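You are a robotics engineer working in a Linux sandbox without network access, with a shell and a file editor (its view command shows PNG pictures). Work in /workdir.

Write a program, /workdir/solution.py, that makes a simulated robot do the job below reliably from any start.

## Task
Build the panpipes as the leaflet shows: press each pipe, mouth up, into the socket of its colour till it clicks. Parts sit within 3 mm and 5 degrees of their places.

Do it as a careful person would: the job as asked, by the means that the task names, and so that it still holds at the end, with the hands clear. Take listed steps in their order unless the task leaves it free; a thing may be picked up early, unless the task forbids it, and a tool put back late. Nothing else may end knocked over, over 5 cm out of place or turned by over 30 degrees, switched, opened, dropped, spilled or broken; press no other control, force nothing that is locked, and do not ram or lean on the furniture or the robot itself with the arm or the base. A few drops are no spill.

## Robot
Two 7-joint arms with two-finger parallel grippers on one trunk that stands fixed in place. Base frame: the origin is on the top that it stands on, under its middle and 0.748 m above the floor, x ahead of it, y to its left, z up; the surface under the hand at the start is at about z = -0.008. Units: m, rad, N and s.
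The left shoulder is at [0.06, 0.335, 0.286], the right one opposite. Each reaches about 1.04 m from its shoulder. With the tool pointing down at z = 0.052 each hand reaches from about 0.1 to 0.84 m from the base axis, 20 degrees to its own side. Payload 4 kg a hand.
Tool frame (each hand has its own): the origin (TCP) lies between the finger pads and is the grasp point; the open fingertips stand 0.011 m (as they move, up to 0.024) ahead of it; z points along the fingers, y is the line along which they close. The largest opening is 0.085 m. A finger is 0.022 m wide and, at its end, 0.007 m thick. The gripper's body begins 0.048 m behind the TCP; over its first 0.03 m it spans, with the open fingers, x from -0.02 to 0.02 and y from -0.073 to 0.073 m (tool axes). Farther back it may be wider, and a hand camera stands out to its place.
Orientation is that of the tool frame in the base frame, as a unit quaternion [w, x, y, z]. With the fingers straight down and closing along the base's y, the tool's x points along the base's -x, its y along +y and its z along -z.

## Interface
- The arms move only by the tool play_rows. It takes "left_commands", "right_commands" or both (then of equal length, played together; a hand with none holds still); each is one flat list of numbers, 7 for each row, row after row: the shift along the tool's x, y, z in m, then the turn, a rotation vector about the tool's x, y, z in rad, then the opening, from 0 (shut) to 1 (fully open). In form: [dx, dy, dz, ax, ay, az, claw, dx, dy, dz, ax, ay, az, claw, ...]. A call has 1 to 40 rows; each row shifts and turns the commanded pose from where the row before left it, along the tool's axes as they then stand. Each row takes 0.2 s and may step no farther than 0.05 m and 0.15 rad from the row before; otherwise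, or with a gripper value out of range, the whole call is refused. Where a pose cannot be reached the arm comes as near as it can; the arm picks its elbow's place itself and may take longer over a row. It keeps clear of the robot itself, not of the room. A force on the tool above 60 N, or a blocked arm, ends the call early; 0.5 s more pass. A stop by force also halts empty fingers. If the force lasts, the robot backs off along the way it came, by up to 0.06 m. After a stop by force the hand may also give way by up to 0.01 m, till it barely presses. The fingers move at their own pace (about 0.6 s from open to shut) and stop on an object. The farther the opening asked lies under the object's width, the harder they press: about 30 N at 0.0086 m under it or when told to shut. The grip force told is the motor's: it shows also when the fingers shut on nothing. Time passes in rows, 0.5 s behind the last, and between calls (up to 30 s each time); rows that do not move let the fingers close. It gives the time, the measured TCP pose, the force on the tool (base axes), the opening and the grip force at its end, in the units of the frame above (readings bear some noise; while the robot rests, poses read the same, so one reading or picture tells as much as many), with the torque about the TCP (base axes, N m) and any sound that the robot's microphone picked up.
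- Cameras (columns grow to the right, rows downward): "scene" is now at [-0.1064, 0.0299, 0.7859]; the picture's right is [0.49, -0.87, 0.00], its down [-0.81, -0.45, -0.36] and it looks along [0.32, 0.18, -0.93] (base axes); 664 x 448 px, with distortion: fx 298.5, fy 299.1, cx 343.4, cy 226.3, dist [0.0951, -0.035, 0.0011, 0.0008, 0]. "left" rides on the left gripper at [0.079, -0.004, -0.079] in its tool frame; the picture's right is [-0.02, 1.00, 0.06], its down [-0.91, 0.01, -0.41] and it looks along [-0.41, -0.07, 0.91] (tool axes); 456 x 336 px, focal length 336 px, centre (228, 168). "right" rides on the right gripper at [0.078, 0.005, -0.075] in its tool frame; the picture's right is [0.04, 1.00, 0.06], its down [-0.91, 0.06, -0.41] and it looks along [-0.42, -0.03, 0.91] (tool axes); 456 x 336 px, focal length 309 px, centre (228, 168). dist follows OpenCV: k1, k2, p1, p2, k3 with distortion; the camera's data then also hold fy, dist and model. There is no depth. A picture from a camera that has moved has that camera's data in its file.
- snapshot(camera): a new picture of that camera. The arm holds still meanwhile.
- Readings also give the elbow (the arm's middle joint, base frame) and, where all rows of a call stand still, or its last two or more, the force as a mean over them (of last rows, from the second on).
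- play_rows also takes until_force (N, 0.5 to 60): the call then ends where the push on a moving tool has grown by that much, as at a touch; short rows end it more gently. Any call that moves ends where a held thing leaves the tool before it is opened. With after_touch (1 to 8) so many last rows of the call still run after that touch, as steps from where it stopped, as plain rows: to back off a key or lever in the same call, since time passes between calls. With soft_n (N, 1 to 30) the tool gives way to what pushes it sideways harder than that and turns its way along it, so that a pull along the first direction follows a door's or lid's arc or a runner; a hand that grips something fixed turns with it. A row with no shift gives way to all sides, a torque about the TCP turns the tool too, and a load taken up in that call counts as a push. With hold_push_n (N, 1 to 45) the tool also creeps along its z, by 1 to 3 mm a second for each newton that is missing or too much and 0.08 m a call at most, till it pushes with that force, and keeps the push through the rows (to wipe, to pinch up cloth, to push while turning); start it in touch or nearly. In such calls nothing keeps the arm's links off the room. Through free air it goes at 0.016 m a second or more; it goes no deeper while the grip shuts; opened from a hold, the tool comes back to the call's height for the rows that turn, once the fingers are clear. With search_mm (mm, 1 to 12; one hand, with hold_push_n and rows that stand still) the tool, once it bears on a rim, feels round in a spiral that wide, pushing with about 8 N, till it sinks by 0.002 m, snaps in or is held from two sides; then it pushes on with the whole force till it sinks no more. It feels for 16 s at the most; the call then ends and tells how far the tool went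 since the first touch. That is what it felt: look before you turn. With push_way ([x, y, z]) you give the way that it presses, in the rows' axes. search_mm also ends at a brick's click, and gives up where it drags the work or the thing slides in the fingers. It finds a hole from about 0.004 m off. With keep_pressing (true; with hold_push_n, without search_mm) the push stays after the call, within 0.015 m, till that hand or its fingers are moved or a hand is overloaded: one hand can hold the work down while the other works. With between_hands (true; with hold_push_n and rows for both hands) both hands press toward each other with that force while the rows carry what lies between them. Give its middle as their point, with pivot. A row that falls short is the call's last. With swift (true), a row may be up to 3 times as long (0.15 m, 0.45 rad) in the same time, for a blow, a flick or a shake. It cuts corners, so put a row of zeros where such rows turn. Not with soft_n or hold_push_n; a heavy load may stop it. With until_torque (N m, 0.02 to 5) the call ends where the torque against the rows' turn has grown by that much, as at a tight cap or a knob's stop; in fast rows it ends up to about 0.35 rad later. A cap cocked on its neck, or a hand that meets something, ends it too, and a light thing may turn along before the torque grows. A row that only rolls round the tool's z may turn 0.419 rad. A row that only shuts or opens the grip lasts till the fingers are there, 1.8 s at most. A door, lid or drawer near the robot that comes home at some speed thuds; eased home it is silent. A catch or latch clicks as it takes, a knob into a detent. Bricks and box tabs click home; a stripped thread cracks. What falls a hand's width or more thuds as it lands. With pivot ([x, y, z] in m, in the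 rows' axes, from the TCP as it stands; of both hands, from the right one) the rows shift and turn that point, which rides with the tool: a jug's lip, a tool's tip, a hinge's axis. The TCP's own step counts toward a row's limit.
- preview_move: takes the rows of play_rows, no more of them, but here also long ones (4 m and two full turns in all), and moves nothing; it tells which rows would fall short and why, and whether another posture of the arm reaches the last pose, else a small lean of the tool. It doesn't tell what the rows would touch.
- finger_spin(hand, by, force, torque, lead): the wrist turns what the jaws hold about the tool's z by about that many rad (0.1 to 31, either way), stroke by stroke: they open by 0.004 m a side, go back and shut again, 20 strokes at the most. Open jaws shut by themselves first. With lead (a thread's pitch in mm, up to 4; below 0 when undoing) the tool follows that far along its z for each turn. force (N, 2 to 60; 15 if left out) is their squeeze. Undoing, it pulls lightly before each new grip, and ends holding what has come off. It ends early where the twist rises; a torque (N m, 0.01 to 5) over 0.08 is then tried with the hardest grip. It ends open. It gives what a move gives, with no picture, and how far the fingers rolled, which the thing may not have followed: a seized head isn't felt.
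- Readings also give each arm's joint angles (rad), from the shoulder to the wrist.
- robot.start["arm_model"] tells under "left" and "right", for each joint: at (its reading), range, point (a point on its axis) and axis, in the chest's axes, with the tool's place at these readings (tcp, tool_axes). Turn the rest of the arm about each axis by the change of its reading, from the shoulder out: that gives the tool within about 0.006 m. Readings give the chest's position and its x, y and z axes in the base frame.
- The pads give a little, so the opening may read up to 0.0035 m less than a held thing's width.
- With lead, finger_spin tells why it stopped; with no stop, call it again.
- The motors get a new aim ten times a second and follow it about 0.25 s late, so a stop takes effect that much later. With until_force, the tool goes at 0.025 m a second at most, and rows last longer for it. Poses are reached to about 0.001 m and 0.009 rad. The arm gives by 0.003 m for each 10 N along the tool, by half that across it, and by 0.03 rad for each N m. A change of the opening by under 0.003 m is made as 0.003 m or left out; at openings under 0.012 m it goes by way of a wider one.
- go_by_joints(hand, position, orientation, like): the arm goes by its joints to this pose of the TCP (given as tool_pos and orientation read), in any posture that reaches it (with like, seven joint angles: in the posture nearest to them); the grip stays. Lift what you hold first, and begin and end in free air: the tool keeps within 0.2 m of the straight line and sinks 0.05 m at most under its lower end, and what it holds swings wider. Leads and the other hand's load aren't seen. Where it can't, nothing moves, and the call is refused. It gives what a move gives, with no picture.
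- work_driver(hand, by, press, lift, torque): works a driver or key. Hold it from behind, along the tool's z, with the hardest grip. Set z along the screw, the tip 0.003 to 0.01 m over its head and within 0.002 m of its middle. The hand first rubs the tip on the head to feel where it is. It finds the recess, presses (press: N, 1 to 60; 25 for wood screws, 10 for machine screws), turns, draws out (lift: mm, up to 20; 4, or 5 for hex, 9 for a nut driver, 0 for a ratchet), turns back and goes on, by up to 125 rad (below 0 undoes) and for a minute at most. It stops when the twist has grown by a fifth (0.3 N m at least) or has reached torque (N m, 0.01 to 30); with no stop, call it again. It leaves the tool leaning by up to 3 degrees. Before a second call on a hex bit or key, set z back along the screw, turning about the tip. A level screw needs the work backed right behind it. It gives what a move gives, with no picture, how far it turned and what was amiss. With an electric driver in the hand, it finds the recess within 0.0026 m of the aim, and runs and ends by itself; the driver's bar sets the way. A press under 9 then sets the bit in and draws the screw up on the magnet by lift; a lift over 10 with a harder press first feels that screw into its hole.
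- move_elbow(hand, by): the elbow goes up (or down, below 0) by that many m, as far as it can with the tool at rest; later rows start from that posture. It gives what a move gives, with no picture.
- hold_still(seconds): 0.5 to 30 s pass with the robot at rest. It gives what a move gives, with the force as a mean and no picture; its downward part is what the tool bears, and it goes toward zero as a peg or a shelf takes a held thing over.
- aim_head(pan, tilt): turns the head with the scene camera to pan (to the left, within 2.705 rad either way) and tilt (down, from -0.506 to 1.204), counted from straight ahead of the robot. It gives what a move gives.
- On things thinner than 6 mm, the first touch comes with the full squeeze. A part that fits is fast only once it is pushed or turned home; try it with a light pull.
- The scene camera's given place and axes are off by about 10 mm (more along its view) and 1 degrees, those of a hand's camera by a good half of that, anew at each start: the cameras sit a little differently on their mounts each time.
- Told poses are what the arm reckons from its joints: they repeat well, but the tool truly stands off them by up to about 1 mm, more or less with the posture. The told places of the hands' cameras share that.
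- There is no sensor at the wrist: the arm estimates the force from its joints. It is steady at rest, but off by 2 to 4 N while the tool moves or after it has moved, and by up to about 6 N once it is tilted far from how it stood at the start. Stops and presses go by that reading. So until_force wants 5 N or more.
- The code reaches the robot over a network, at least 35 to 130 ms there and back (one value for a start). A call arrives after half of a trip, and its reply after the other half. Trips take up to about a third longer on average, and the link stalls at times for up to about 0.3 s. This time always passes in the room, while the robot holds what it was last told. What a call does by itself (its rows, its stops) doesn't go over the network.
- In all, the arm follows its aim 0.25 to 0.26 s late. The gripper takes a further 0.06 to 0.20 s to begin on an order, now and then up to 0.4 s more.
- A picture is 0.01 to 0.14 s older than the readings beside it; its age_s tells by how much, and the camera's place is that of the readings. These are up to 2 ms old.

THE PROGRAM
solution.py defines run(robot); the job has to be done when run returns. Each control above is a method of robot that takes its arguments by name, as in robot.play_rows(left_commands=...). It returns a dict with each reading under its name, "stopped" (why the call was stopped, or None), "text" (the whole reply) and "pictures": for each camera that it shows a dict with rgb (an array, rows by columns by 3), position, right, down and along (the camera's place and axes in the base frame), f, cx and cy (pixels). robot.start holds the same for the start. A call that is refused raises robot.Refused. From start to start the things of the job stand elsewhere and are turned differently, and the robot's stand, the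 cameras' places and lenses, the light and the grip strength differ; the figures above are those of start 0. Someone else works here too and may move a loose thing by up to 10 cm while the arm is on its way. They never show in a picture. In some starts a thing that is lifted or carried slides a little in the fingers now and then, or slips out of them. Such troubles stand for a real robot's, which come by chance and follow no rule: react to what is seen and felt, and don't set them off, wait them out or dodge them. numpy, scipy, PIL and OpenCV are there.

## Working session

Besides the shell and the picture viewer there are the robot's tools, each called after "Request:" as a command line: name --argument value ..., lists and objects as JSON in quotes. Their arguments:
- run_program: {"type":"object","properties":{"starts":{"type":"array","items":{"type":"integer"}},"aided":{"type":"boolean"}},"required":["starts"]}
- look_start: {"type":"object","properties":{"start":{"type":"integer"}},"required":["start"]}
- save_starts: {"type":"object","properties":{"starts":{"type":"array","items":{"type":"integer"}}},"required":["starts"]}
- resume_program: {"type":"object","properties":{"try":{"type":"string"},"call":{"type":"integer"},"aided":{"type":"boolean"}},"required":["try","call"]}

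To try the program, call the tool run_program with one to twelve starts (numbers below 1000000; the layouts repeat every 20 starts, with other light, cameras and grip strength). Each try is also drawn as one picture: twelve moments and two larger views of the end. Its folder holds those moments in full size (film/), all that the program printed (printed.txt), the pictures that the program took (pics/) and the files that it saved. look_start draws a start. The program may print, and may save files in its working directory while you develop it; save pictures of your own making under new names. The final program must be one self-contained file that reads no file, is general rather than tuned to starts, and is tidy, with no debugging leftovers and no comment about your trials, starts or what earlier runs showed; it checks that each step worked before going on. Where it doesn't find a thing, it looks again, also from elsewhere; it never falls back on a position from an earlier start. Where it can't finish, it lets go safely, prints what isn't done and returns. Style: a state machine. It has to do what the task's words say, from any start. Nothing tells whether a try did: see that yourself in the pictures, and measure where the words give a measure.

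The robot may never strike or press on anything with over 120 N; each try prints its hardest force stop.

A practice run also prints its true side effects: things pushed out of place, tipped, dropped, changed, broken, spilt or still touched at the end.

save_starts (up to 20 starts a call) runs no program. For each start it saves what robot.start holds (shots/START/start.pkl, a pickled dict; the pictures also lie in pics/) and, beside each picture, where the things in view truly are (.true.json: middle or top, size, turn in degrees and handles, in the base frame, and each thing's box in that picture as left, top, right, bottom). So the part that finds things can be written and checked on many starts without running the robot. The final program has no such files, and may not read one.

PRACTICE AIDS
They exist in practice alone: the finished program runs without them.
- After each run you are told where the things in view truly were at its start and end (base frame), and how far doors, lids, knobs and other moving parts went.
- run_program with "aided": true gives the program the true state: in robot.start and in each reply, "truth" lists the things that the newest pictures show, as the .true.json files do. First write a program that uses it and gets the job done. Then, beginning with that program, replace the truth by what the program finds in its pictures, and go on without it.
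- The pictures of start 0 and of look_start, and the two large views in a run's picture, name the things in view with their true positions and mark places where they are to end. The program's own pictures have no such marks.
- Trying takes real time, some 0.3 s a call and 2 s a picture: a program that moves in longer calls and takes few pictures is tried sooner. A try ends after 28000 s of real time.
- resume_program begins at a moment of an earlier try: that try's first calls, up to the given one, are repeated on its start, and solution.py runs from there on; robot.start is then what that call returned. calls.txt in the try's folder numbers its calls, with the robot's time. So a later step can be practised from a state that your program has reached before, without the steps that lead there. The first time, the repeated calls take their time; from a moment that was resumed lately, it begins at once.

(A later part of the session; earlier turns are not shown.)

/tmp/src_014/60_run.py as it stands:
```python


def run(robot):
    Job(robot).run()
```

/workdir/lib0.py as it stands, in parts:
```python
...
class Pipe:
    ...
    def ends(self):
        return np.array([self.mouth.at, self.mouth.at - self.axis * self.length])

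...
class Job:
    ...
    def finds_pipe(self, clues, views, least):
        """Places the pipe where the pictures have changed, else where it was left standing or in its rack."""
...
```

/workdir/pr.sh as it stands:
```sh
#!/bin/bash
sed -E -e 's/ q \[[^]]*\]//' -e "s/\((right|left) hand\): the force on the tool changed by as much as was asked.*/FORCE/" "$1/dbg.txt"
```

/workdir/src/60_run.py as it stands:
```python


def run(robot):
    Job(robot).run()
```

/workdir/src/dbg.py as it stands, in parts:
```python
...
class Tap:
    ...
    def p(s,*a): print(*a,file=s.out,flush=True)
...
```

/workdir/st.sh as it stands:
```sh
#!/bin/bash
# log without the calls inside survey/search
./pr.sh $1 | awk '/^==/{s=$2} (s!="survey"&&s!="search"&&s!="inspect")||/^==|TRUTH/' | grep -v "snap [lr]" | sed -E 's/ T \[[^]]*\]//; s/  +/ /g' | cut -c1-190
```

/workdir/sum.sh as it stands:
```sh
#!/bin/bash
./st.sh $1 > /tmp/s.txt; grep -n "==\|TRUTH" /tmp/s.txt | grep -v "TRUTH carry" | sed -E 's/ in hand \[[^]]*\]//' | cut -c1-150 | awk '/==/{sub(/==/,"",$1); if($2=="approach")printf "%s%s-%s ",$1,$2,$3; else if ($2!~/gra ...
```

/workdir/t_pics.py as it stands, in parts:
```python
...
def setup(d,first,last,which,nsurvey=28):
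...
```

```bash
cd /workdir && ./st.sh runs/016_start0 | sed -n 181,203p | cut -c1-150; cat > snaps.sh <<'E'
awk '/^== /{s=$0;k++} /snap [lr]/{n++; if(k!=o){printf "%d %s\n",n,s; o=k}}' $1/dbg.txt
E
bash snaps.sh runs/016_start11 | grep green | head -4
```

```text
== put_down green
 # 732 1209.5 play r [0.2387, 0.0528, 0.109] F [-0.4, -0.5, 0.0] w 0.0185 29.6 el -0.076 
 # 733 1213.5 play r [0.2549, 0.0388, 0.0439] F [-0.7, -0.6, -0.1] w 0.0185 29.8 el 0.054 
 # 734 1217.4 play r [0.2551, 0.0392, 0.0177] F [-1.3, -1.6, 0.6] w 0.0185 29.9 el 0.061 {'until_force': 6.0} ["stopped in row 17 FORCE
 # 735 1218.2 play r [0.2551, 0.0392, 0.0177] F [-1.4, -1.7, 0.4] w 0.0185 29.9 el 0.061 
 # 736 1219.2 play r [0.2551, 0.0392, 0.0176] F [-1.4, -1.3, -0.3] w 0.0325 0.1 el 0.061 
 # 737 1220.8 play r [0.2549, 0.0396, 0.0678] F [-0.5, -0.9, -2.5] w 0.0325 0.0 el 0.047 
TRUTH put_down green [0.268, -0.002, 0.002] tilt 90 [-0.011, 0.015] in hand [-9.7 -4.2 78.2] mid [ 0.263 -0.002 0.008] ax [-0.2 0.98 -0. ] yaw -168.0
== search green
TRUTH search green [0.268, -0.002, 0.002] tilt 90 [-0.011, 0.015] in hand [ 66.7 -80. 266.6] mid [ 0.268 -0.004 0.002] ax [ 0.21 -0.98 0. ] yaw -168.0
== pick_up green
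 # 812 1348.7 play r [0.1479, 0.0276, 0.3605] F [0.7, 1.3, -1.5] w 0.0329 0.1 el -0.255 
 # 813 1358.4 go_b r [0.268, -0.0035, 0.3603] F [-0.3, -0.6, -0.6] w 0.0329 0.0 el -0.271 
 # 815 1360.1 play r [0.2687, -0.0035, 0.2801] F [0.9, -0.8, -0.4] w 0.0329 0.1 el -0.257 
 # 817 1368.8 play r [0.269, -0.0036, 0.0834] F [1.5, 0.4, 0.1] w 0.0329 0.1 el -0.156 {'until_force': 8} 
 # 818 1370.6 play r [0.2682, -0.004, 0.0544] F [1.8, 0.6, 0.2] w 0.0329 0.0 el -0.137 {'until_force': 8} 
 # 819 1371.4 play r [0.2685, -0.004, 0.0546] F [1.9, 0.6, 0.3] w 0.0329 0.1 el -0.137 
 # 820 1376.5 play r [0.2686, -0.0035, 0.0156] F [2.0, -0.5, 1.3] w 0.0329 0.2 el -0.110 {'until_force': 6.0} ["stopped in row 22 FORCE
 # 821 1377.2 play r [0.2689, -0.0039, 0.0175] F [1.3, 0.0, -0.1] w 0.0329 0.2 el -0.112 
 # 822 1378.4 play r [0.2689, -0.0039, 0.0175] F [1.4, 0.0, 0.0] w 0.0 24.7 el -0.112 
== recover green
 # 823 1379.6 play r [0.2689, -0.0039, 0.0175] F [1.4, 0.0, 0.0] w 0.0329 0.1 el -0.112 
 # 824 1381.2 play r [0.2687, -0.004, 0.0681] F [0.9, 0.4, -2.0] w 0.0329 0.1 el -0.147 
101 == approach green
102 == search green
131 == search green
149 == pick_up green
```

```bash
cd /workdir && ./sum.sh runs/016_start0 | sed -n '7,14p' | cut -c1-170; bash snaps.sh runs/016_start0 | grep green | tr '\n' ';'; OMP_NUM_THREADS=1 python t_pics.py runs/016_start11 102 129 3; OMP_NUM_THREADS=1 python - <<'E'
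import numpy as np,time,lib0 as L,t_pics
job,views,cl=t_pics.setup('runs/016_start11',102,129,3); p=job.pipe
print(job.finds_pipe(cl,views,1),p.ends.mean(0),p.axis,np.degrees(np.arccos(p.axis[2])),len(p.mouth.rings),p.slot)
E
```

```text
110:approach-teal 139:approach-green 150:recover 153:search  [0.115, 0.21, 0.036] tilt 67 [-0.003, 0.074] mid [0.116 0.209 0.036] ax [-0.18 0.9 0.41] yaw -19.0
155:pick_up  [0.116, 0.21, 0.036] tilt 67 [-0.003, 0.074] believed [-35.1 0. -7.5] mid [0.116 0.209 0.036] ax [-0.18 0.9 0.41] yaw -17.0
164:put_down 166:recover 169:search  [0.201, 0.089, 0.062] tilt 180 [-0.008, 0.131] mid [0.201 0.089 0.064] ax [-0.01 -0.01 1. ] yaw 76.0
171:pick_up  [0.201, 0.09, 0.062] tilt 180 [-0.008, 0.132] believed [25.2 0. 34.9] mid [0.201 0.089 0.064] ax [-0.01 -0.01 1. ] yaw 76.0
181:put_down  [0.268, -0.002, 0.002] tilt 90 [-0.011, 0.015] mid [ 0.263 -0.002 0.008] ax [-0.2 0.98 -0. ] yaw -168.0
189:search  [0.268, -0.002, 0.002] tilt 90 [-0.011, 0.015] mid [ 0.268 -0.004 0.002] ax [ 0.21 -0.98 0. ] yaw -168.0
191:pick_up 201:recover 204:search  [0.25, 0.085, 0.002] tilt 90 [-0.009, 0.013] mid [0.251 0.085 0.002] ax [ 0.21 -0.98 0. ] yaw -168.0
206:pick_up  [0.25, 0.085, 0.002] tilt 90 [-0.009, 0.012] believed [ 3.2 0. 19.8] mid [0.251 0.085 0.002] ax [ 0.21 -0.98 0. ] yaw -168.0
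96 == approach green;97 == search green;114 == pick_up green;115 == search green;136 == pick_up green;137 == put_down green;138 == search green;154 == search green;170 == pick_up green;171 == put_down green;172 == search green;189 == approach green;190 == carry green;5.7 [0.349 0.26  0.043 0.224 0.257 0.045] [3.361 3.58  4.431] [3.361 3.58  4.431]
0.6 [ 0.367 -0.142 -0.006  0.252 -0.155  0.043] [0.    0.    0.873] [0.    0.    0.972]
5.4 [0.327 0.25  0.051 0.202 0.26  0.043] [3.437 4.406 3.366] [3.437 4.406 3.366]
2.3 [0.313 0.244 0.004 0.312 0.243 0.129] [3.169 3.804 3.64 ] [3.244 3.804 3.647]
5.1 [0.35  0.261 0.043 0.224 0.256 0.045] [3.364 3.616 4.442] [3.364 3.616 4.442]
True [0.264 0.255 0.047] [-0.995  0.083 -0.061] 93.48881806465187 0 [0.313 0.272 0.132]
```

View /tmp/m.png

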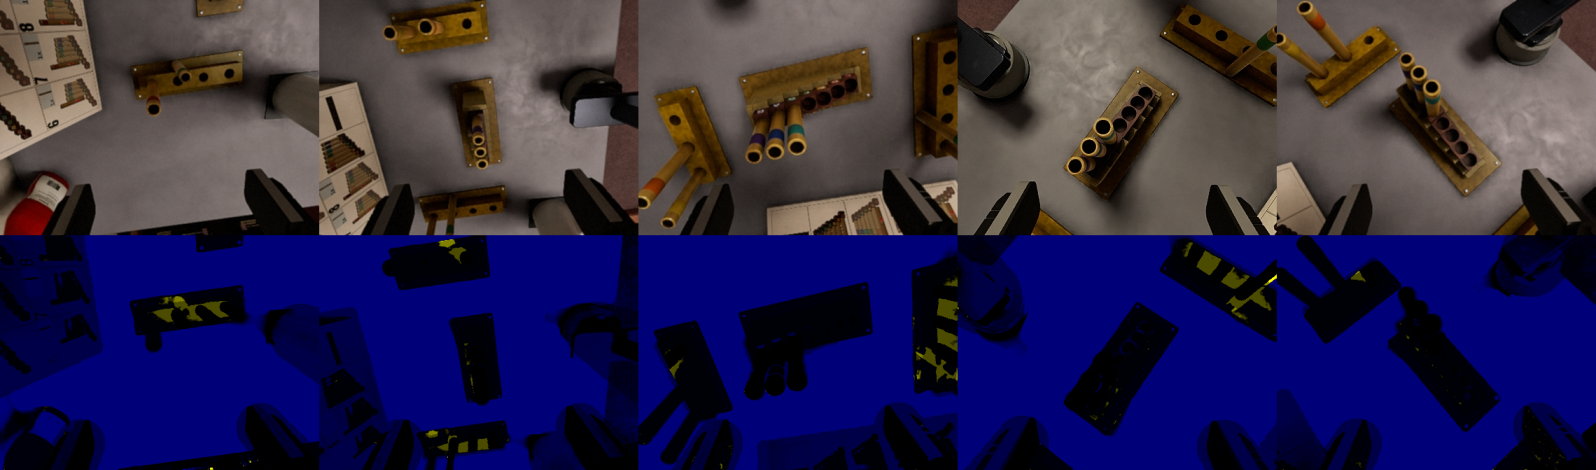

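```bash
cd /workdir && ls && cat build.sh && wc -l src/*.py && ls runs | tail -30
```

```text
__pycache__
build.sh
cases
dump.py
ed.py
explore_base.py
hand_shape.py
leaf.py
lib0.py
mont.py
ortho.py
pics
pr.sh
replay.py
runs
shots
snaps.sh
solution.py
src
st.sh
start0
sum.sh
t_all.py
t_all2.py
t_c2.py
t_cache.py
t_cases.py
t_chart.py
t_diff.py
t_elb.py
t_fit.py
t_leaf.py
t_leaf2.py
t_lost.py
t_lostv.py
t_near.py
t_pics.py
t_plan.py
t_plan2.py
t_rings.py
t_ways.py
t_ways2.py
#!/bin/bash
cd /workdir
cat src/[0-5]*.py > lib0.py
if [ "$1" = dbg ]; then cat lib0.py src/dbg.py $2 > solution.py; else cat lib0.py src/60_run.py > solution.py; fi
python -m py_compile solution.py && wc -l solution.py
   62 src/00_head.py
  207 src/10_arm.py
  117 src/20_rings.py
  124 src/30_chart.py
  350 src/40_plan.py
  145 src/45_lost.py
  369 src/50_job.py
    4 src/60_run.py
   55 src/dbg.py
   23 src/x_collect.py
   35 src/x_drop.py
   11 src/x_drop2.py
   50 src/x_phys.py
   11 src/x_phys2.py
 1563 total
011_start4
011_start5
011_start6
011_start7
011_start8
011_start9
012_start10
012_start13
012_start5
012_start7
012_start8
012_start9
013_start13
013_start5
013_start8
013_start9
014_start12
014_start4
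014_start6
014_start7
015_start1
015_start13
015_start3
015_start6
016_start0
016_start10
016_start11
016_start2
016_start26
016_start8
```

```bash
cd /workdir && cat src/00_head.py src/10_arm.py
```

```text
import copy
import itertools
from collections import namedtuple

import cv2
import numpy as np
from scipy import ndimage
from scipy.optimize import least_squares, minimize
from scipy.spatial.distance import cdist
from scipy.spatial.transform import Rotation

UP = np.array([0.0, 0.0, 1.0])
HANDS = {"left": 1.0, "right": -1.0}


def unit(v):
    return v / np.linalg.norm(v)


def turn(rotvec):
    return Rotation.from_rotvec(rotvec).as_matrix()


def rotvec(matrix):
    return Rotation.from_matrix(matrix).as_rotvec()


def angle_between(axes, other):
    return np.linalg.norm(rotvec(axes.T @ other))


def moved(pose, by):
    return pose[0] + by, pose[1]


def stretched(ends, length):
    """The ends of a rod of this length with the same middle and direction."""
    return ends.mean(0) + np.outer([0.5, -0.5], unit(ends[0] - ends[1]) * length)


def wrap(angle):
    return (angle + np.pi) % (2 * np.pi) - np.pi


def heading(v):
    return np.arctan2(v[1], v[0])


def level(angle):
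    return np.array([np.cos(angle), np.sin(angle), 0.0])


def meeting_point(origins, rays, weights=1.0):
    """The point nearest to a bundle of rays."""
    across = (np.eye(3) - rays[..., :, None] * rays[..., None, :]) * np.asarray(weights)[..., None, None]
    return np.linalg.solve(across.sum(-3), (across @ origins[..., None]).sum(-3))[..., 0]


def tool_axes(side, lean=0.0):
    """Fingers down, the camera on the compass side given; the hand leans toward that side."""
    return turn(UP * side) @ turn([0, lean, 0]) @ np.diag([1.0, -1.0, -1.0])


# ---------------------------------------------------------------- arms

WRIST_BACK = 0.31               # from the TCP back to the wrist joint
UPPER_ARM, FOREARM = 0.421, 0.314
LONGEST_SPAN = 0.715            # from the shoulder to the wrist
FULL_OPENING = 0.085
CLEAR_Z = 0.28                  # an empty hand this high passes over the work
FREE_Z = 0.36                   # and this high over all that stands on the top
PARKING = {"left": (0.36, 0.45, 0.45), "right": (0.38, -0.32, 0.45)}     # clear of the work and of the walls


class Trouble(Exception):
    """A step did not work out."""


class Arm:
    """One arm: keeps the commanded pose and turns poses into rows."""

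    def __init__(self, robot, hand):
        self.robot, self.hand = robot, hand
        self.model = robot.start["arm_model"][hand]
        self.chest = np.array(robot.start["chest position"])
        self.shoulder = self.chest + np.append(self.model["point"][0][:2], self.model["point"][1][2])
        self.reply = robot.start
        self.opening = FULL_OPENING
        self.clicked = False
        self.aim = position, axes = self.pose
        picture = robot.start["pictures"][hand]
        self.eye, self.gaze = (picture["position"] - position) @ axes, picture["along"] @ axes

    def read(self, name):
        return np.array(self.reply[f"{self.hand}_{name}"], float)

    @property
    def pose(self):
        return self.read("tool_pos"), Rotation.from_quat(np.roll(self.read("orientation"), -1)).as_matrix()

    def joints_at(self, position, axes):
        """Wrist and elbow for a pose, with the elbow up."""
        wrist = position - WRIST_BACK * axes[:, 2]
        span = np.linalg.norm(wrist - self.shoulder)
        line = (wrist - self.shoulder) / span
        along = np.clip((UPPER_ARM ** 2 - FOREARM ** 2 + span ** 2) / (2 * span), 0, UPPER_ARM)
        elbow = self.shoulder + along * line + np.sqrt(UPPER_ARM ** 2 - along ** 2) * unit(UP - line[2] * line)
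        return wrist, elbow

    def twist(self, position, axes):
        """How far the last joint is from the middle of its range, counted about the vertical."""
        wrist, elbow = self.joints_at(position, axes)
        return heading((wrist - elbow) @ axes)

    def slack(self, position, axes):
        """The least angle that the elbow and the wrist have left at a pose."""
        wrist, elbow = self.joints_at(position, axes)
        cosine = (np.sum((wrist - self.shoulder) ** 2) - UPPER_ARM ** 2 - FOREARM ** 2) / (2 * UPPER_ARM * FOREARM)
        fold = np.arccos(np.clip(cosine, -1, 1))
        bend = np.arccos(np.clip(unit(wrist - elbow) @ axes[:, 2], -1, 1))
        limits = np.array(self.model["range"])[:, 1]
        return min(limits[3] - fold, fold - 0.4, limits[5] - bend, bend - 0.2,
                   limits[6] - abs(self.twist(position, axes)))

    def posture(self, position, axes):
        """Joint angles for a pose, with the elbow up."""
        points, spindles = np.array(self.model["point"]), np.array(self.model["axis"])
        elbow = self.joints_at(position, axes)[1]

        def misses(angles):
            spin, shift = np.eye(3), self.chest
            for joint, change in enumerate(angles - self.model["at"]):
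                if joint == 3:
                    elbow_miss = spin @ points[3] + shift - elbow
                step = turn(unit(spindles[joint]) * change)
                spin, shift = spin @ step, shift + spin @ (points[joint] - step @ points[joint])
            tool = spin @ np.array(self.model["tool_axes"]).T
            return np.concatenate([spin @ self.model["tcp"] + shift - position, 0.2 * (tool - axes).ravel(),
                                   0.3 * elbow_miss, 0.03 * angles[[2, 4]]])

        seeds = ([swing, 0.2, 0, 1.6, 0, 1.2, roll] for swing in (-0.8, 0.8) for roll in (-1.5, 1.5))
        return wrap(min((least_squares(misses, seed, max_nfev=25) for seed in seeds), key=lambda fit: fit.cost).x)

    def sight(self, target, side, lean, distance):
        """The pose from which the hand's camera looks at the target."""
        axes = tool_axes(side, lean)
        return target - axes @ (self.eye + distance * self.gaze), axes

    def rows(self, path, step=0.04, turn_step=0.14):
        position, axes = self.aim
        rows = []
        for next_position, next_axes in path:
            shift, spin = next_position - position, rotvec(axes.T @ next_axes)
            count = int(max(1, np.ceil(np.linalg.norm(shift) / step), np.ceil(np.linalg.norm(spin) / turn_step)))
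            for i in range(count):
                local = shift @ axes @ turn(spin * i / count) / count
                rows.append([*local, *spin / count, self.opening / FULL_OPENING])
            position, axes = next_position, next_axes
        return rows

    def commands(self, rows):
        return {f"{self.hand}_commands": [float(value) for row in rows for value in row]}

    def play(self, rows, **options):
        """Plays rows; tells whether all of them ran."""
        for first in range(0, len(rows), 40):
            self.reply = self.robot.play_rows(**self.commands(rows[first:first + 40]), **options)
            self.clicked |= "snap" in self.reply["text"]
            if self.reply["stopped"]:
                self.aim = self.pose
                if "left the tool" in self.reply["text"]:
                    raise Trouble("the pipe slipped out of the fingers")
                return False
            for row in rows[first:first + 40]:
                self.aim = self.aim[0] + self.aim[1] @ row[:3], self.aim[1] @ turn(row[3:6])
        return True

    def reaches(self, path):
        preview = self.robot.preview_move(**self.commands(self.rows(path, step=0.2, turn_step=0.6)))
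        return "fall short" not in preview["text"]

    def check_arrival(self, position, axes):
        now, now_axes = self.pose
        if self.reply["stopped"] or np.linalg.norm(now - position) > 0.005 or angle_between(now_axes, axes) > 0.04:
            self.aim = self.pose
            raise Trouble(f"the {self.hand} hand did not arrive ({self.reply['stopped'] or 'it fell short'})")
        self.aim = now, axes

    def follow(self, path, **steps):
        """Moves through free air."""
        self.play(self.rows(path, **steps))
        self.check_arrival(*path[-1])

    def shift(self, by, step=0.012):
        self.follow([moved(self.aim, by)], step=step)

    def rise(self, height, step=0.025):
        """Goes up to a height, or as near to it as the arm can."""
        if self.aim[0][2] < height - 0.01:
            self.play(self.rows(self.ascent(self.aim, height), step=step))
            self.aim = self.pose

    def feel(self, by, force=6.0, step=0.002):
        """Moves slowly till the hand meets something; tells whether it did."""
        start, before = self.aim, self.pose[0]
        if self.play(self.rows([moved(start, by)], step=step), until_force=force):
            return False
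        self.aim = moved(start, unit(by) * ((self.pose[0] - before) @ unit(by)))
        return True

    def sweep(self, start, end, count=1):
        """A straight path that turns about the vertical the way the last joint allows."""
        bearings = [heading(self.joints_at(*pose)[0] - self.shoulder) for pose in (start, end)]
        wanted = self.twist(*end) - self.twist(*start) + bearings[1] - bearings[0]
        swing = wanted + wrap(heading(end[1][:, 1]) - heading(start[1][:, 1]) - wanted)
        tip = rotvec((turn(UP * swing) @ start[1]).T @ end[1])
        shares = np.linspace(0, 1, max(count, int(abs(swing) / 0.5) + 1) + 1)[1:]
        return [(start[0] + (end[0] - start[0]) * s, turn(UP * swing * s) @ start[1] @ turn(tip * s)) for s in shares]

    def ascent(self, pose, height):
        """A path up to a height: straight while the arm is long enough, then drawing back toward the shoulder."""
        wrist = self.joints_at(*pose)[0] - self.shoulder
        rise, out = max(0.0, height - pose[0][2]), np.linalg.norm(wrist[:2])
        straight = max(0.0, np.sqrt(max(0.0, LONGEST_SPAN ** 2 - out ** 2)) - wrist[2])
        if rise <= straight:
            return [moved(pose, UP * rise)]
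        back = out - np.sqrt(LONGEST_SPAN ** 2 - (wrist[2] + rise) ** 2)
        return [moved(pose, UP * straight), moved(pose, UP * rise - back * level(heading(wrist)))]

    def arch(self, end, over):
        """A path up to the height `over`, across, and down."""
        up, down = self.ascent(self.aim, over), self.ascent(end, over)[::-1]
        return up + self.sweep(up[-1], down[0]) + down[1:] + [end]

    def repose(self, position, axes):
        """Goes by the joints, high over the top, to a pose with the elbow up; tells whether there was a way."""
        self.rise(FREE_Z)
        if self.aim[0][2] < CLEAR_Z:
            return False
        position, axes = self.ascent((position, axes), FREE_Z)[-1]
        quaternion = np.roll(Rotation.from_matrix(axes).as_quat(), 1)
        try:
            self.reply = self.robot.go_by_joints(hand=self.hand, position=position.tolist(),
                                                 orientation=quaternion.tolist(),
                                                 like=self.posture(position, axes).tolist())
        except self.robot.Refused:
            return False
        self.check_arrival(position, axes)
        return True

    def travel(self, pose, over=CLEAR_Z):
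        """Takes the empty hand to a pose; tells whether the arm reaches it. Wide turns in rows swing the elbow out."""
        astray = np.linalg.norm(self.read("elbow") - self.joints_at(*self.aim)[1]) > 0.07
        wide = abs(self.twist(*pose) - self.twist(*self.aim)) > 0.9
        if astray or wide or not self.reaches(self.arch(pose, over)):
            self.repose(*pose)
        if not self.reaches(self.arch(pose, over)):
            return False
        self.follow(self.arch(pose, over))
        return True

    def grip(self, opening):
        self.opening = opening
        self.play(self.rows([self.aim]))

    def park(self):
        pose = np.array(PARKING[self.hand]), tool_axes(-0.8 * HANDS[self.hand])
        if np.linalg.norm(self.aim[0] - pose[0]) > 0.01 and not self.repose(*pose):
            self.follow(self.arch(pose, FREE_Z))
```

```bash
cd /workdir && cat src/20_rings.py src/30_chart.py
```

```text
# ---------------------------------------------------------------- pictures

Ring = namedtuple("Ring", "view pixel spread support")      # spread: radius for each metre of height


class View:
    """A hand camera's picture."""

    def __init__(self, hand, picture):
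        self.hand = hand
        self.rgb = np.asarray(picture["rgb"], np.float32)
        self.position = np.array(picture["position"], float)
        self.axes = np.array([picture["right"], picture["down"], picture["along"]], float).T
        self.f = picture["f"]
        self.middle = np.array([picture["cx"], picture["cy"]]) - 0.5
        self.grey = self.rgb @ np.array([0.6, 0.35, 0.05], np.float32)

    def corrected(self, mount):
        """The view with the camera's shift, its turn and its arm's offset put right."""
        view = copy.copy(self)
        view.position, view.axes = self.position + self.axes @ mount[:3] + mount[6:], self.axes @ turn(mount[3:6])
        return view

    def pixels(self, rays):
        return self.middle + self.f * rays[..., :2] / np.maximum(rays[..., 2:], 1e-6)

    def project(self, points):
        return self.pixels((points - self.position) @ self.axes)

    def rays(self, pixels):
        rays = (pixels - self.middle) / self.f @ self.axes[:, :2].T + self.axes[:, 2]
        return rays / np.linalg.norm(rays, axis=-1, keepdims=True)

    def sample(self, pixels, image=None):
        image = self.grey if image is None else image
        pixels = np.asarray(pixels, np.float32)
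        return cv2.remap(image, pixels[..., 0], pixels[..., 1], cv2.INTER_CUBIC,
                         borderMode=cv2.BORDER_REPLICATE)

    def inside(self, pixels, margin=1):
        rows, columns = self.grey.shape
        return np.all((pixels > margin) & (pixels < np.array([columns, rows]) - 1 - margin), axis=-1)

    def find_rings(self):
        rows, columns = self.grey.shape
        corners = self.rays(np.array(list(itertools.product((0, columns), (0, rows)))))
        corners = self.f * np.clip(corners[:, :2] / np.maximum(-corners[:, 2:], 0.05), -1.1, 1.1)
        return Plan(self, self.f).rings(corners.min(0), corners.max(0))

    def rings_near(self, point):
        ray = unit(point - self.position)
        if ray[2] > -0.3 or not self.inside(self.project(point)):
            return []
        return Plan(self, -ray[2] * self.f).rings(self.f * ray[:2] - 70, self.f * ray[:2] + 70)


class Plan:
    """A view as if taken straight down, where level circles are true circles."""

    def __init__(self, view, f):
        self.view, self.f = view, f

    def pixels(self, plan):
        rays = np.concatenate([plan, np.full(plan.shape[:-1] + (1,), -self.f)], axis=-1)
        return self.view.pixels(rays @ self.view.axes)

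    def rings(self, low, high):
        """The dark round openings between two corners of the plan."""
        plan = np.dstack(np.meshgrid(np.arange(low[0], high[0]), np.arange(low[1], high[1])))
        pixels = self.pixels(plan)
        image = np.log(np.maximum(cv2.GaussianBlur(self.view.sample(pixels), (0, 0), 1.0), 0) + 6)
        gx, gy = (cv2.Sobel(image, cv2.CV_32F, *d) / 8 for d in ((1, 0), (0, 1)))
        weight = (self.view.inside(pixels) / (np.hypot(gx, gy) + 0.03)).astype(np.float32)
        radii = 3.6 * 1.11 ** np.arange(20)
        scores = []
        for radius in radii:
            x, y = np.meshgrid(*[np.arange(-int(radius + 3), int(radius + 3) + 1)] * 2)
            r = np.hypot(x, y) + 1e-9
            ring = np.exp(-0.5 * ((r - radius) / 0.7) ** 2)
            ring /= ring.sum() * r
            scores.append(cv2.filter2D(gx * weight, -1, ring * x) + cv2.filter2D(gy * weight, -1, ring * y))
        best, which = np.max(scores, axis=0), np.argmax(scores, axis=0)
        peaks = np.argwhere((best > 0.42) & (best == cv2.dilate(best, np.ones((9, 9)))))
        rings = sorted(filter(None, [self.fit_ring(plan[i, j], radii[which[i, j]]) for i, j in peaks]),
                       key=lambda ring: -ring.support)
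        return [ring for i, ring in enumerate(rings)
                if all(np.linalg.norm(ring.pixel - better.pixel) > 5 for better in rings[:i])]

    def fit_ring(self, centre, radius):
        view = self.view
        angles = np.linspace(0, 2 * np.pi, 48, endpoint=False)
        spokes = np.stack([np.cos(angles), np.sin(angles)], axis=1)
        steps = np.arange(-2.5, 2.6, 0.25)
        design = np.column_stack([spokes, np.ones(len(spokes))])
        for _ in range(3):
            pixels = self.pixels(centre + spokes[:, None] * (radius + steps)[None, :, None])
            profile = np.sqrt(np.maximum(view.sample(pixels), 0) + 4)
            slope = ndimage.gaussian_filter(profile, (0.8, 2.5), (0, 1), mode=("wrap", "nearest"))
            crest = np.maximum(slope - 0.7 * slope.max(1, keepdims=True), 0) + 1e-9
            edge = crest @ steps / crest.sum(1)
            strength = slope.max(1) * view.inside(pixels).all(1)
            strength = np.clip(strength / max(np.median(strength), 1e-3), 0, 1)
            weight = strength
            for _ in range(6):
                fit = np.linalg.lstsq(design * weight[:, None], edge * weight, rcond=None)[0]
                miss = edge - design @ fit
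                weight = strength / np.sqrt(1 + (miss / 0.35) ** 4)
            centre, radius = centre + fit[:2], radius + fit[2]
        support = np.mean((np.abs(miss) < 0.35 + 0.02 * radius) & (strength > 0.25))
        if support < 0.7 or radius < 3.4:
            return None
        hole, rim = (np.median(view.sample(self.pixels(centre + spokes[None] * r), view.rgb)[0], axis=0)
                     for r in (0.6 * radius, 1.12 * radius + 0.6))
        if rim[0] < 1.35 * hole[0] + 3:
            return None
        return Ring(view, self.pixels(centre), radius / self.f, support)


class Mark:
    """A level round opening in the room, a pipe's mouth or a socket, and the rings that show it."""

    def __init__(self, at, radius, rings):
        self.at, self.radius, self.rings = at, radius, rings


class Chart:
    """The marks seen so far, fitted together with the errors of both cameras' mounts."""

    def __init__(self):
        self.mounts = {hand: np.zeros(9) for hand in HANDS}
        self.doubt = {hand: 0.02 for hand in HANDS}
        self.covariance = np.diag(np.tile(np.repeat([0.005, 0.008, 0.0006], 3), 2) ** 2)
        self.clear()

    def clear(self):
        """Forgets the marks, but not what they told about the mounts."""
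        self.rings, self.marks = [], []
        self.prior = np.concatenate(list(self.mounts.values())), np.linalg.cholesky(np.linalg.inv(self.covariance))

    def correct(self, view):
        return view.corrected(self.mounts[view.hand])

    def rays(self, rings):
        views = [self.correct(ring.view) for ring in rings]
        origins, rays = [view.position for view in views], [view.rays(ring.pixel) for view, ring in zip(views, rings)]
        return np.reshape(origins, (-1, 3)), np.reshape(rays, (-1, 3)), np.array([ring.spread for ring in rings])

    def misses(self, points, radii, rings, size_play=0.17):
        """For each opening and ring: how far the ring's ray passes the opening, if their sizes agree."""
        origins, rays, spreads = self.rays(rings)
        offsets = points[:, None] - origins
        sizes = -offsets[..., 2] * spreads / radii[:, None]
        return np.where(abs(sizes - 1) < size_play, np.linalg.norm(np.cross(offsets, rays), axis=2), 1.0)

    def crossings(self, hands):
        """Pairs of one hand's rings that may show the same opening, with its place and radius."""
        origins, rays, spreads = self.rays(self.rings)
        clean = np.array([ring.support > 0.8 for ring in self.rings])
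        pairs = np.argwhere(np.triu((hands[:, None] == hands) & (rays @ rays.T < 0.985) & np.outer(clean, clean)))
        points = meeting_point(origins[pairs], rays[pairs])
        offsets = points[:, None] - origins[pairs]
        radii = -offsets[..., 2] * spreads[pairs]
        sound = ((np.linalg.norm(np.cross(offsets, rays[pairs]), axis=2).max(1) < 0.002)
                 & (points[:, 2] > 0.01) & (points[:, 2] < 0.25)
                 & (radii.min(1) > 0.0035) & (radii.max(1) < np.minimum(0.014, 1.15 * radii.min(1))))
        return pairs[sound], points[sound], radii[sound].mean(1)

    def gather(self):
        """Shares out the rings: the crossing that most free rings agree on takes them first."""
        hands = np.array([ring.view.hand for ring in self.rings])
        doubts = np.array([self.doubt[hand] for hand in hands])
        pairs, points, radii = self.crossings(hands)
        seeds = pairs[:, 0]
        misses = self.misses(points, radii, self.rings)
        votes = np.maximum(0, 1 - misses / 0.003) * (hands[seeds, None] == hands)
        owners, possible = np.full(len(hands), -1), np.ones(len(pairs), bool)
        while possible.any():
            best = np.argmax(possible * (votes @ (owners < 0)))
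            owners[(votes[best] > 0) & (owners < 0)] = best
            room = np.where(hands[seeds] == hands[seeds[best]], 0.013, max(0.013, doubts.max()))
            possible &= np.linalg.norm((points - points[best])[:, :2], axis=1) > room
            possible &= (misses[best][pairs] > 0.006).all(1)

        # rings that are off by no more than a mount's error join wherever only one pairing is possible
        chosen = np.unique(owners[owners >= 0])
        near = misses[chosen] < np.maximum(doubts[seeds[chosen], None], doubts)
        together = np.array([[one.view is other.view for one in self.rings] for other in self.rings], int)
        for mark, ring in np.argwhere(near & (near @ together == 1) & (near.sum(0) == 1) & (owners < 0)):
            owners[ring] = chosen[mark]
        self.marks = [Mark(points[i], radii[i], list(itertools.compress(self.rings, owners == i))) for i in chosen]

    def adjust(self):
        """Bundle adjustment of the marks and the mounts."""
        which, rings = zip(*[(i, ring) for i, mark in enumerate(self.marks) for ring in mark.rings])
        hands = [list(HANDS).index(ring.view.hand) for ring in rings]
        positions, axes = np.array([ring.view.position for ring in rings]), np.array([ring.view.axes for ring in rings])
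        seen = np.array([(ring.pixel - ring.view.middle) / ring.view.f for ring in rings])
        weights = np.array([[ring.view.f / (0.3 + 3 * (1 - ring.support))] for ring in rings])

        def misses(x):
            mounts, points = x[:18].reshape(2, 9), x[18:].reshape(-1, 3)[list(which)]
            rays = np.einsum("ni,nij->nj", points - positions - mounts[hands, 6:], axes) - mounts[hands, :3]
            rays = np.einsum("ni,nij->nj", rays, turn(mounts[:, 3:6])[hands])
            miss = ((rays[:, :2] / rays[:, 2:] - seen) * weights).ravel()
            return np.append(miss / (1 + (miss / 2) ** 2) ** 0.25, (x[:18] - self.prior[0]) @ self.prior[1])

        fit = least_squares(misses, np.concatenate([*self.mounts.values(), *[mark.at for mark in self.marks]]),
                            x_scale=0.005, max_nfev=30)
        self.covariance = np.linalg.pinv(fit.jac.T @ fit.jac)[:18, :18]
        aim_error = np.array([[1, 0, 0, 0, 0.25, 0], [0, 1, 0, -0.25, 0, 0], [0, 0, 0.4, 0, 0, 0.1]])
        for i, hand in enumerate(HANDS):
            self.mounts[hand] = fit.x[9 * i:9 * i + 9]
            block = self.covariance[9 * i:9 * i + 6, 9 * i:9 * i + 6]
            self.doubt[hand] = min(0.02, 0.003 + 3 * np.sqrt(np.trace(aim_error @ block @ aim_error.T)))
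        for mark, at in zip(self.marks, fit.x[18:].reshape(-1, 3)):
            origins, _, spreads = self.rays(mark.rings)
            mark.at, mark.radius = at, np.median(spreads * (origins[:, 2] - at[2]))

    def add(self, view):
        self.rings += view.find_rings()
        for _ in range(2 if self.rings else 0):
            self.gather()
            if self.marks:
                self.adjust()

    def locate(self, mark, rings):
        """The mark as it stands with these new rings added, or None if they do not show it near its place."""
        misses = self.misses(mark.at[None], np.array([mark.radius]), rings, 0.35)[0]
        new = list(itertools.compress(rings, misses < 0.005))
        origins, rays, _ = self.rays(mark.rings + new)
        if not new or (rays @ rays.T).min() > 0.985:
            return None
        at = meeting_point(origins, rays, 1 / np.sum((origins - mark.at) ** 2, axis=1))
        return Mark(at, mark.radius, mark.rings + new) if np.linalg.norm(at - mark.at) < 0.008 else None

    def seek(self, spots, radius, rings):
        """The mark at the spot that most of the rings agree on, or None if they are under three."""
        votes = np.maximum(0, 1 - self.misses(spots, np.full(len(spots), radius), rings) / 0.005).sum(1)
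        mark = self.locate(Mark(spots[votes.argmax()], radius, []), rings) if votes.any() else None
        return mark if mark and len(mark.rings) > 2 else None
```

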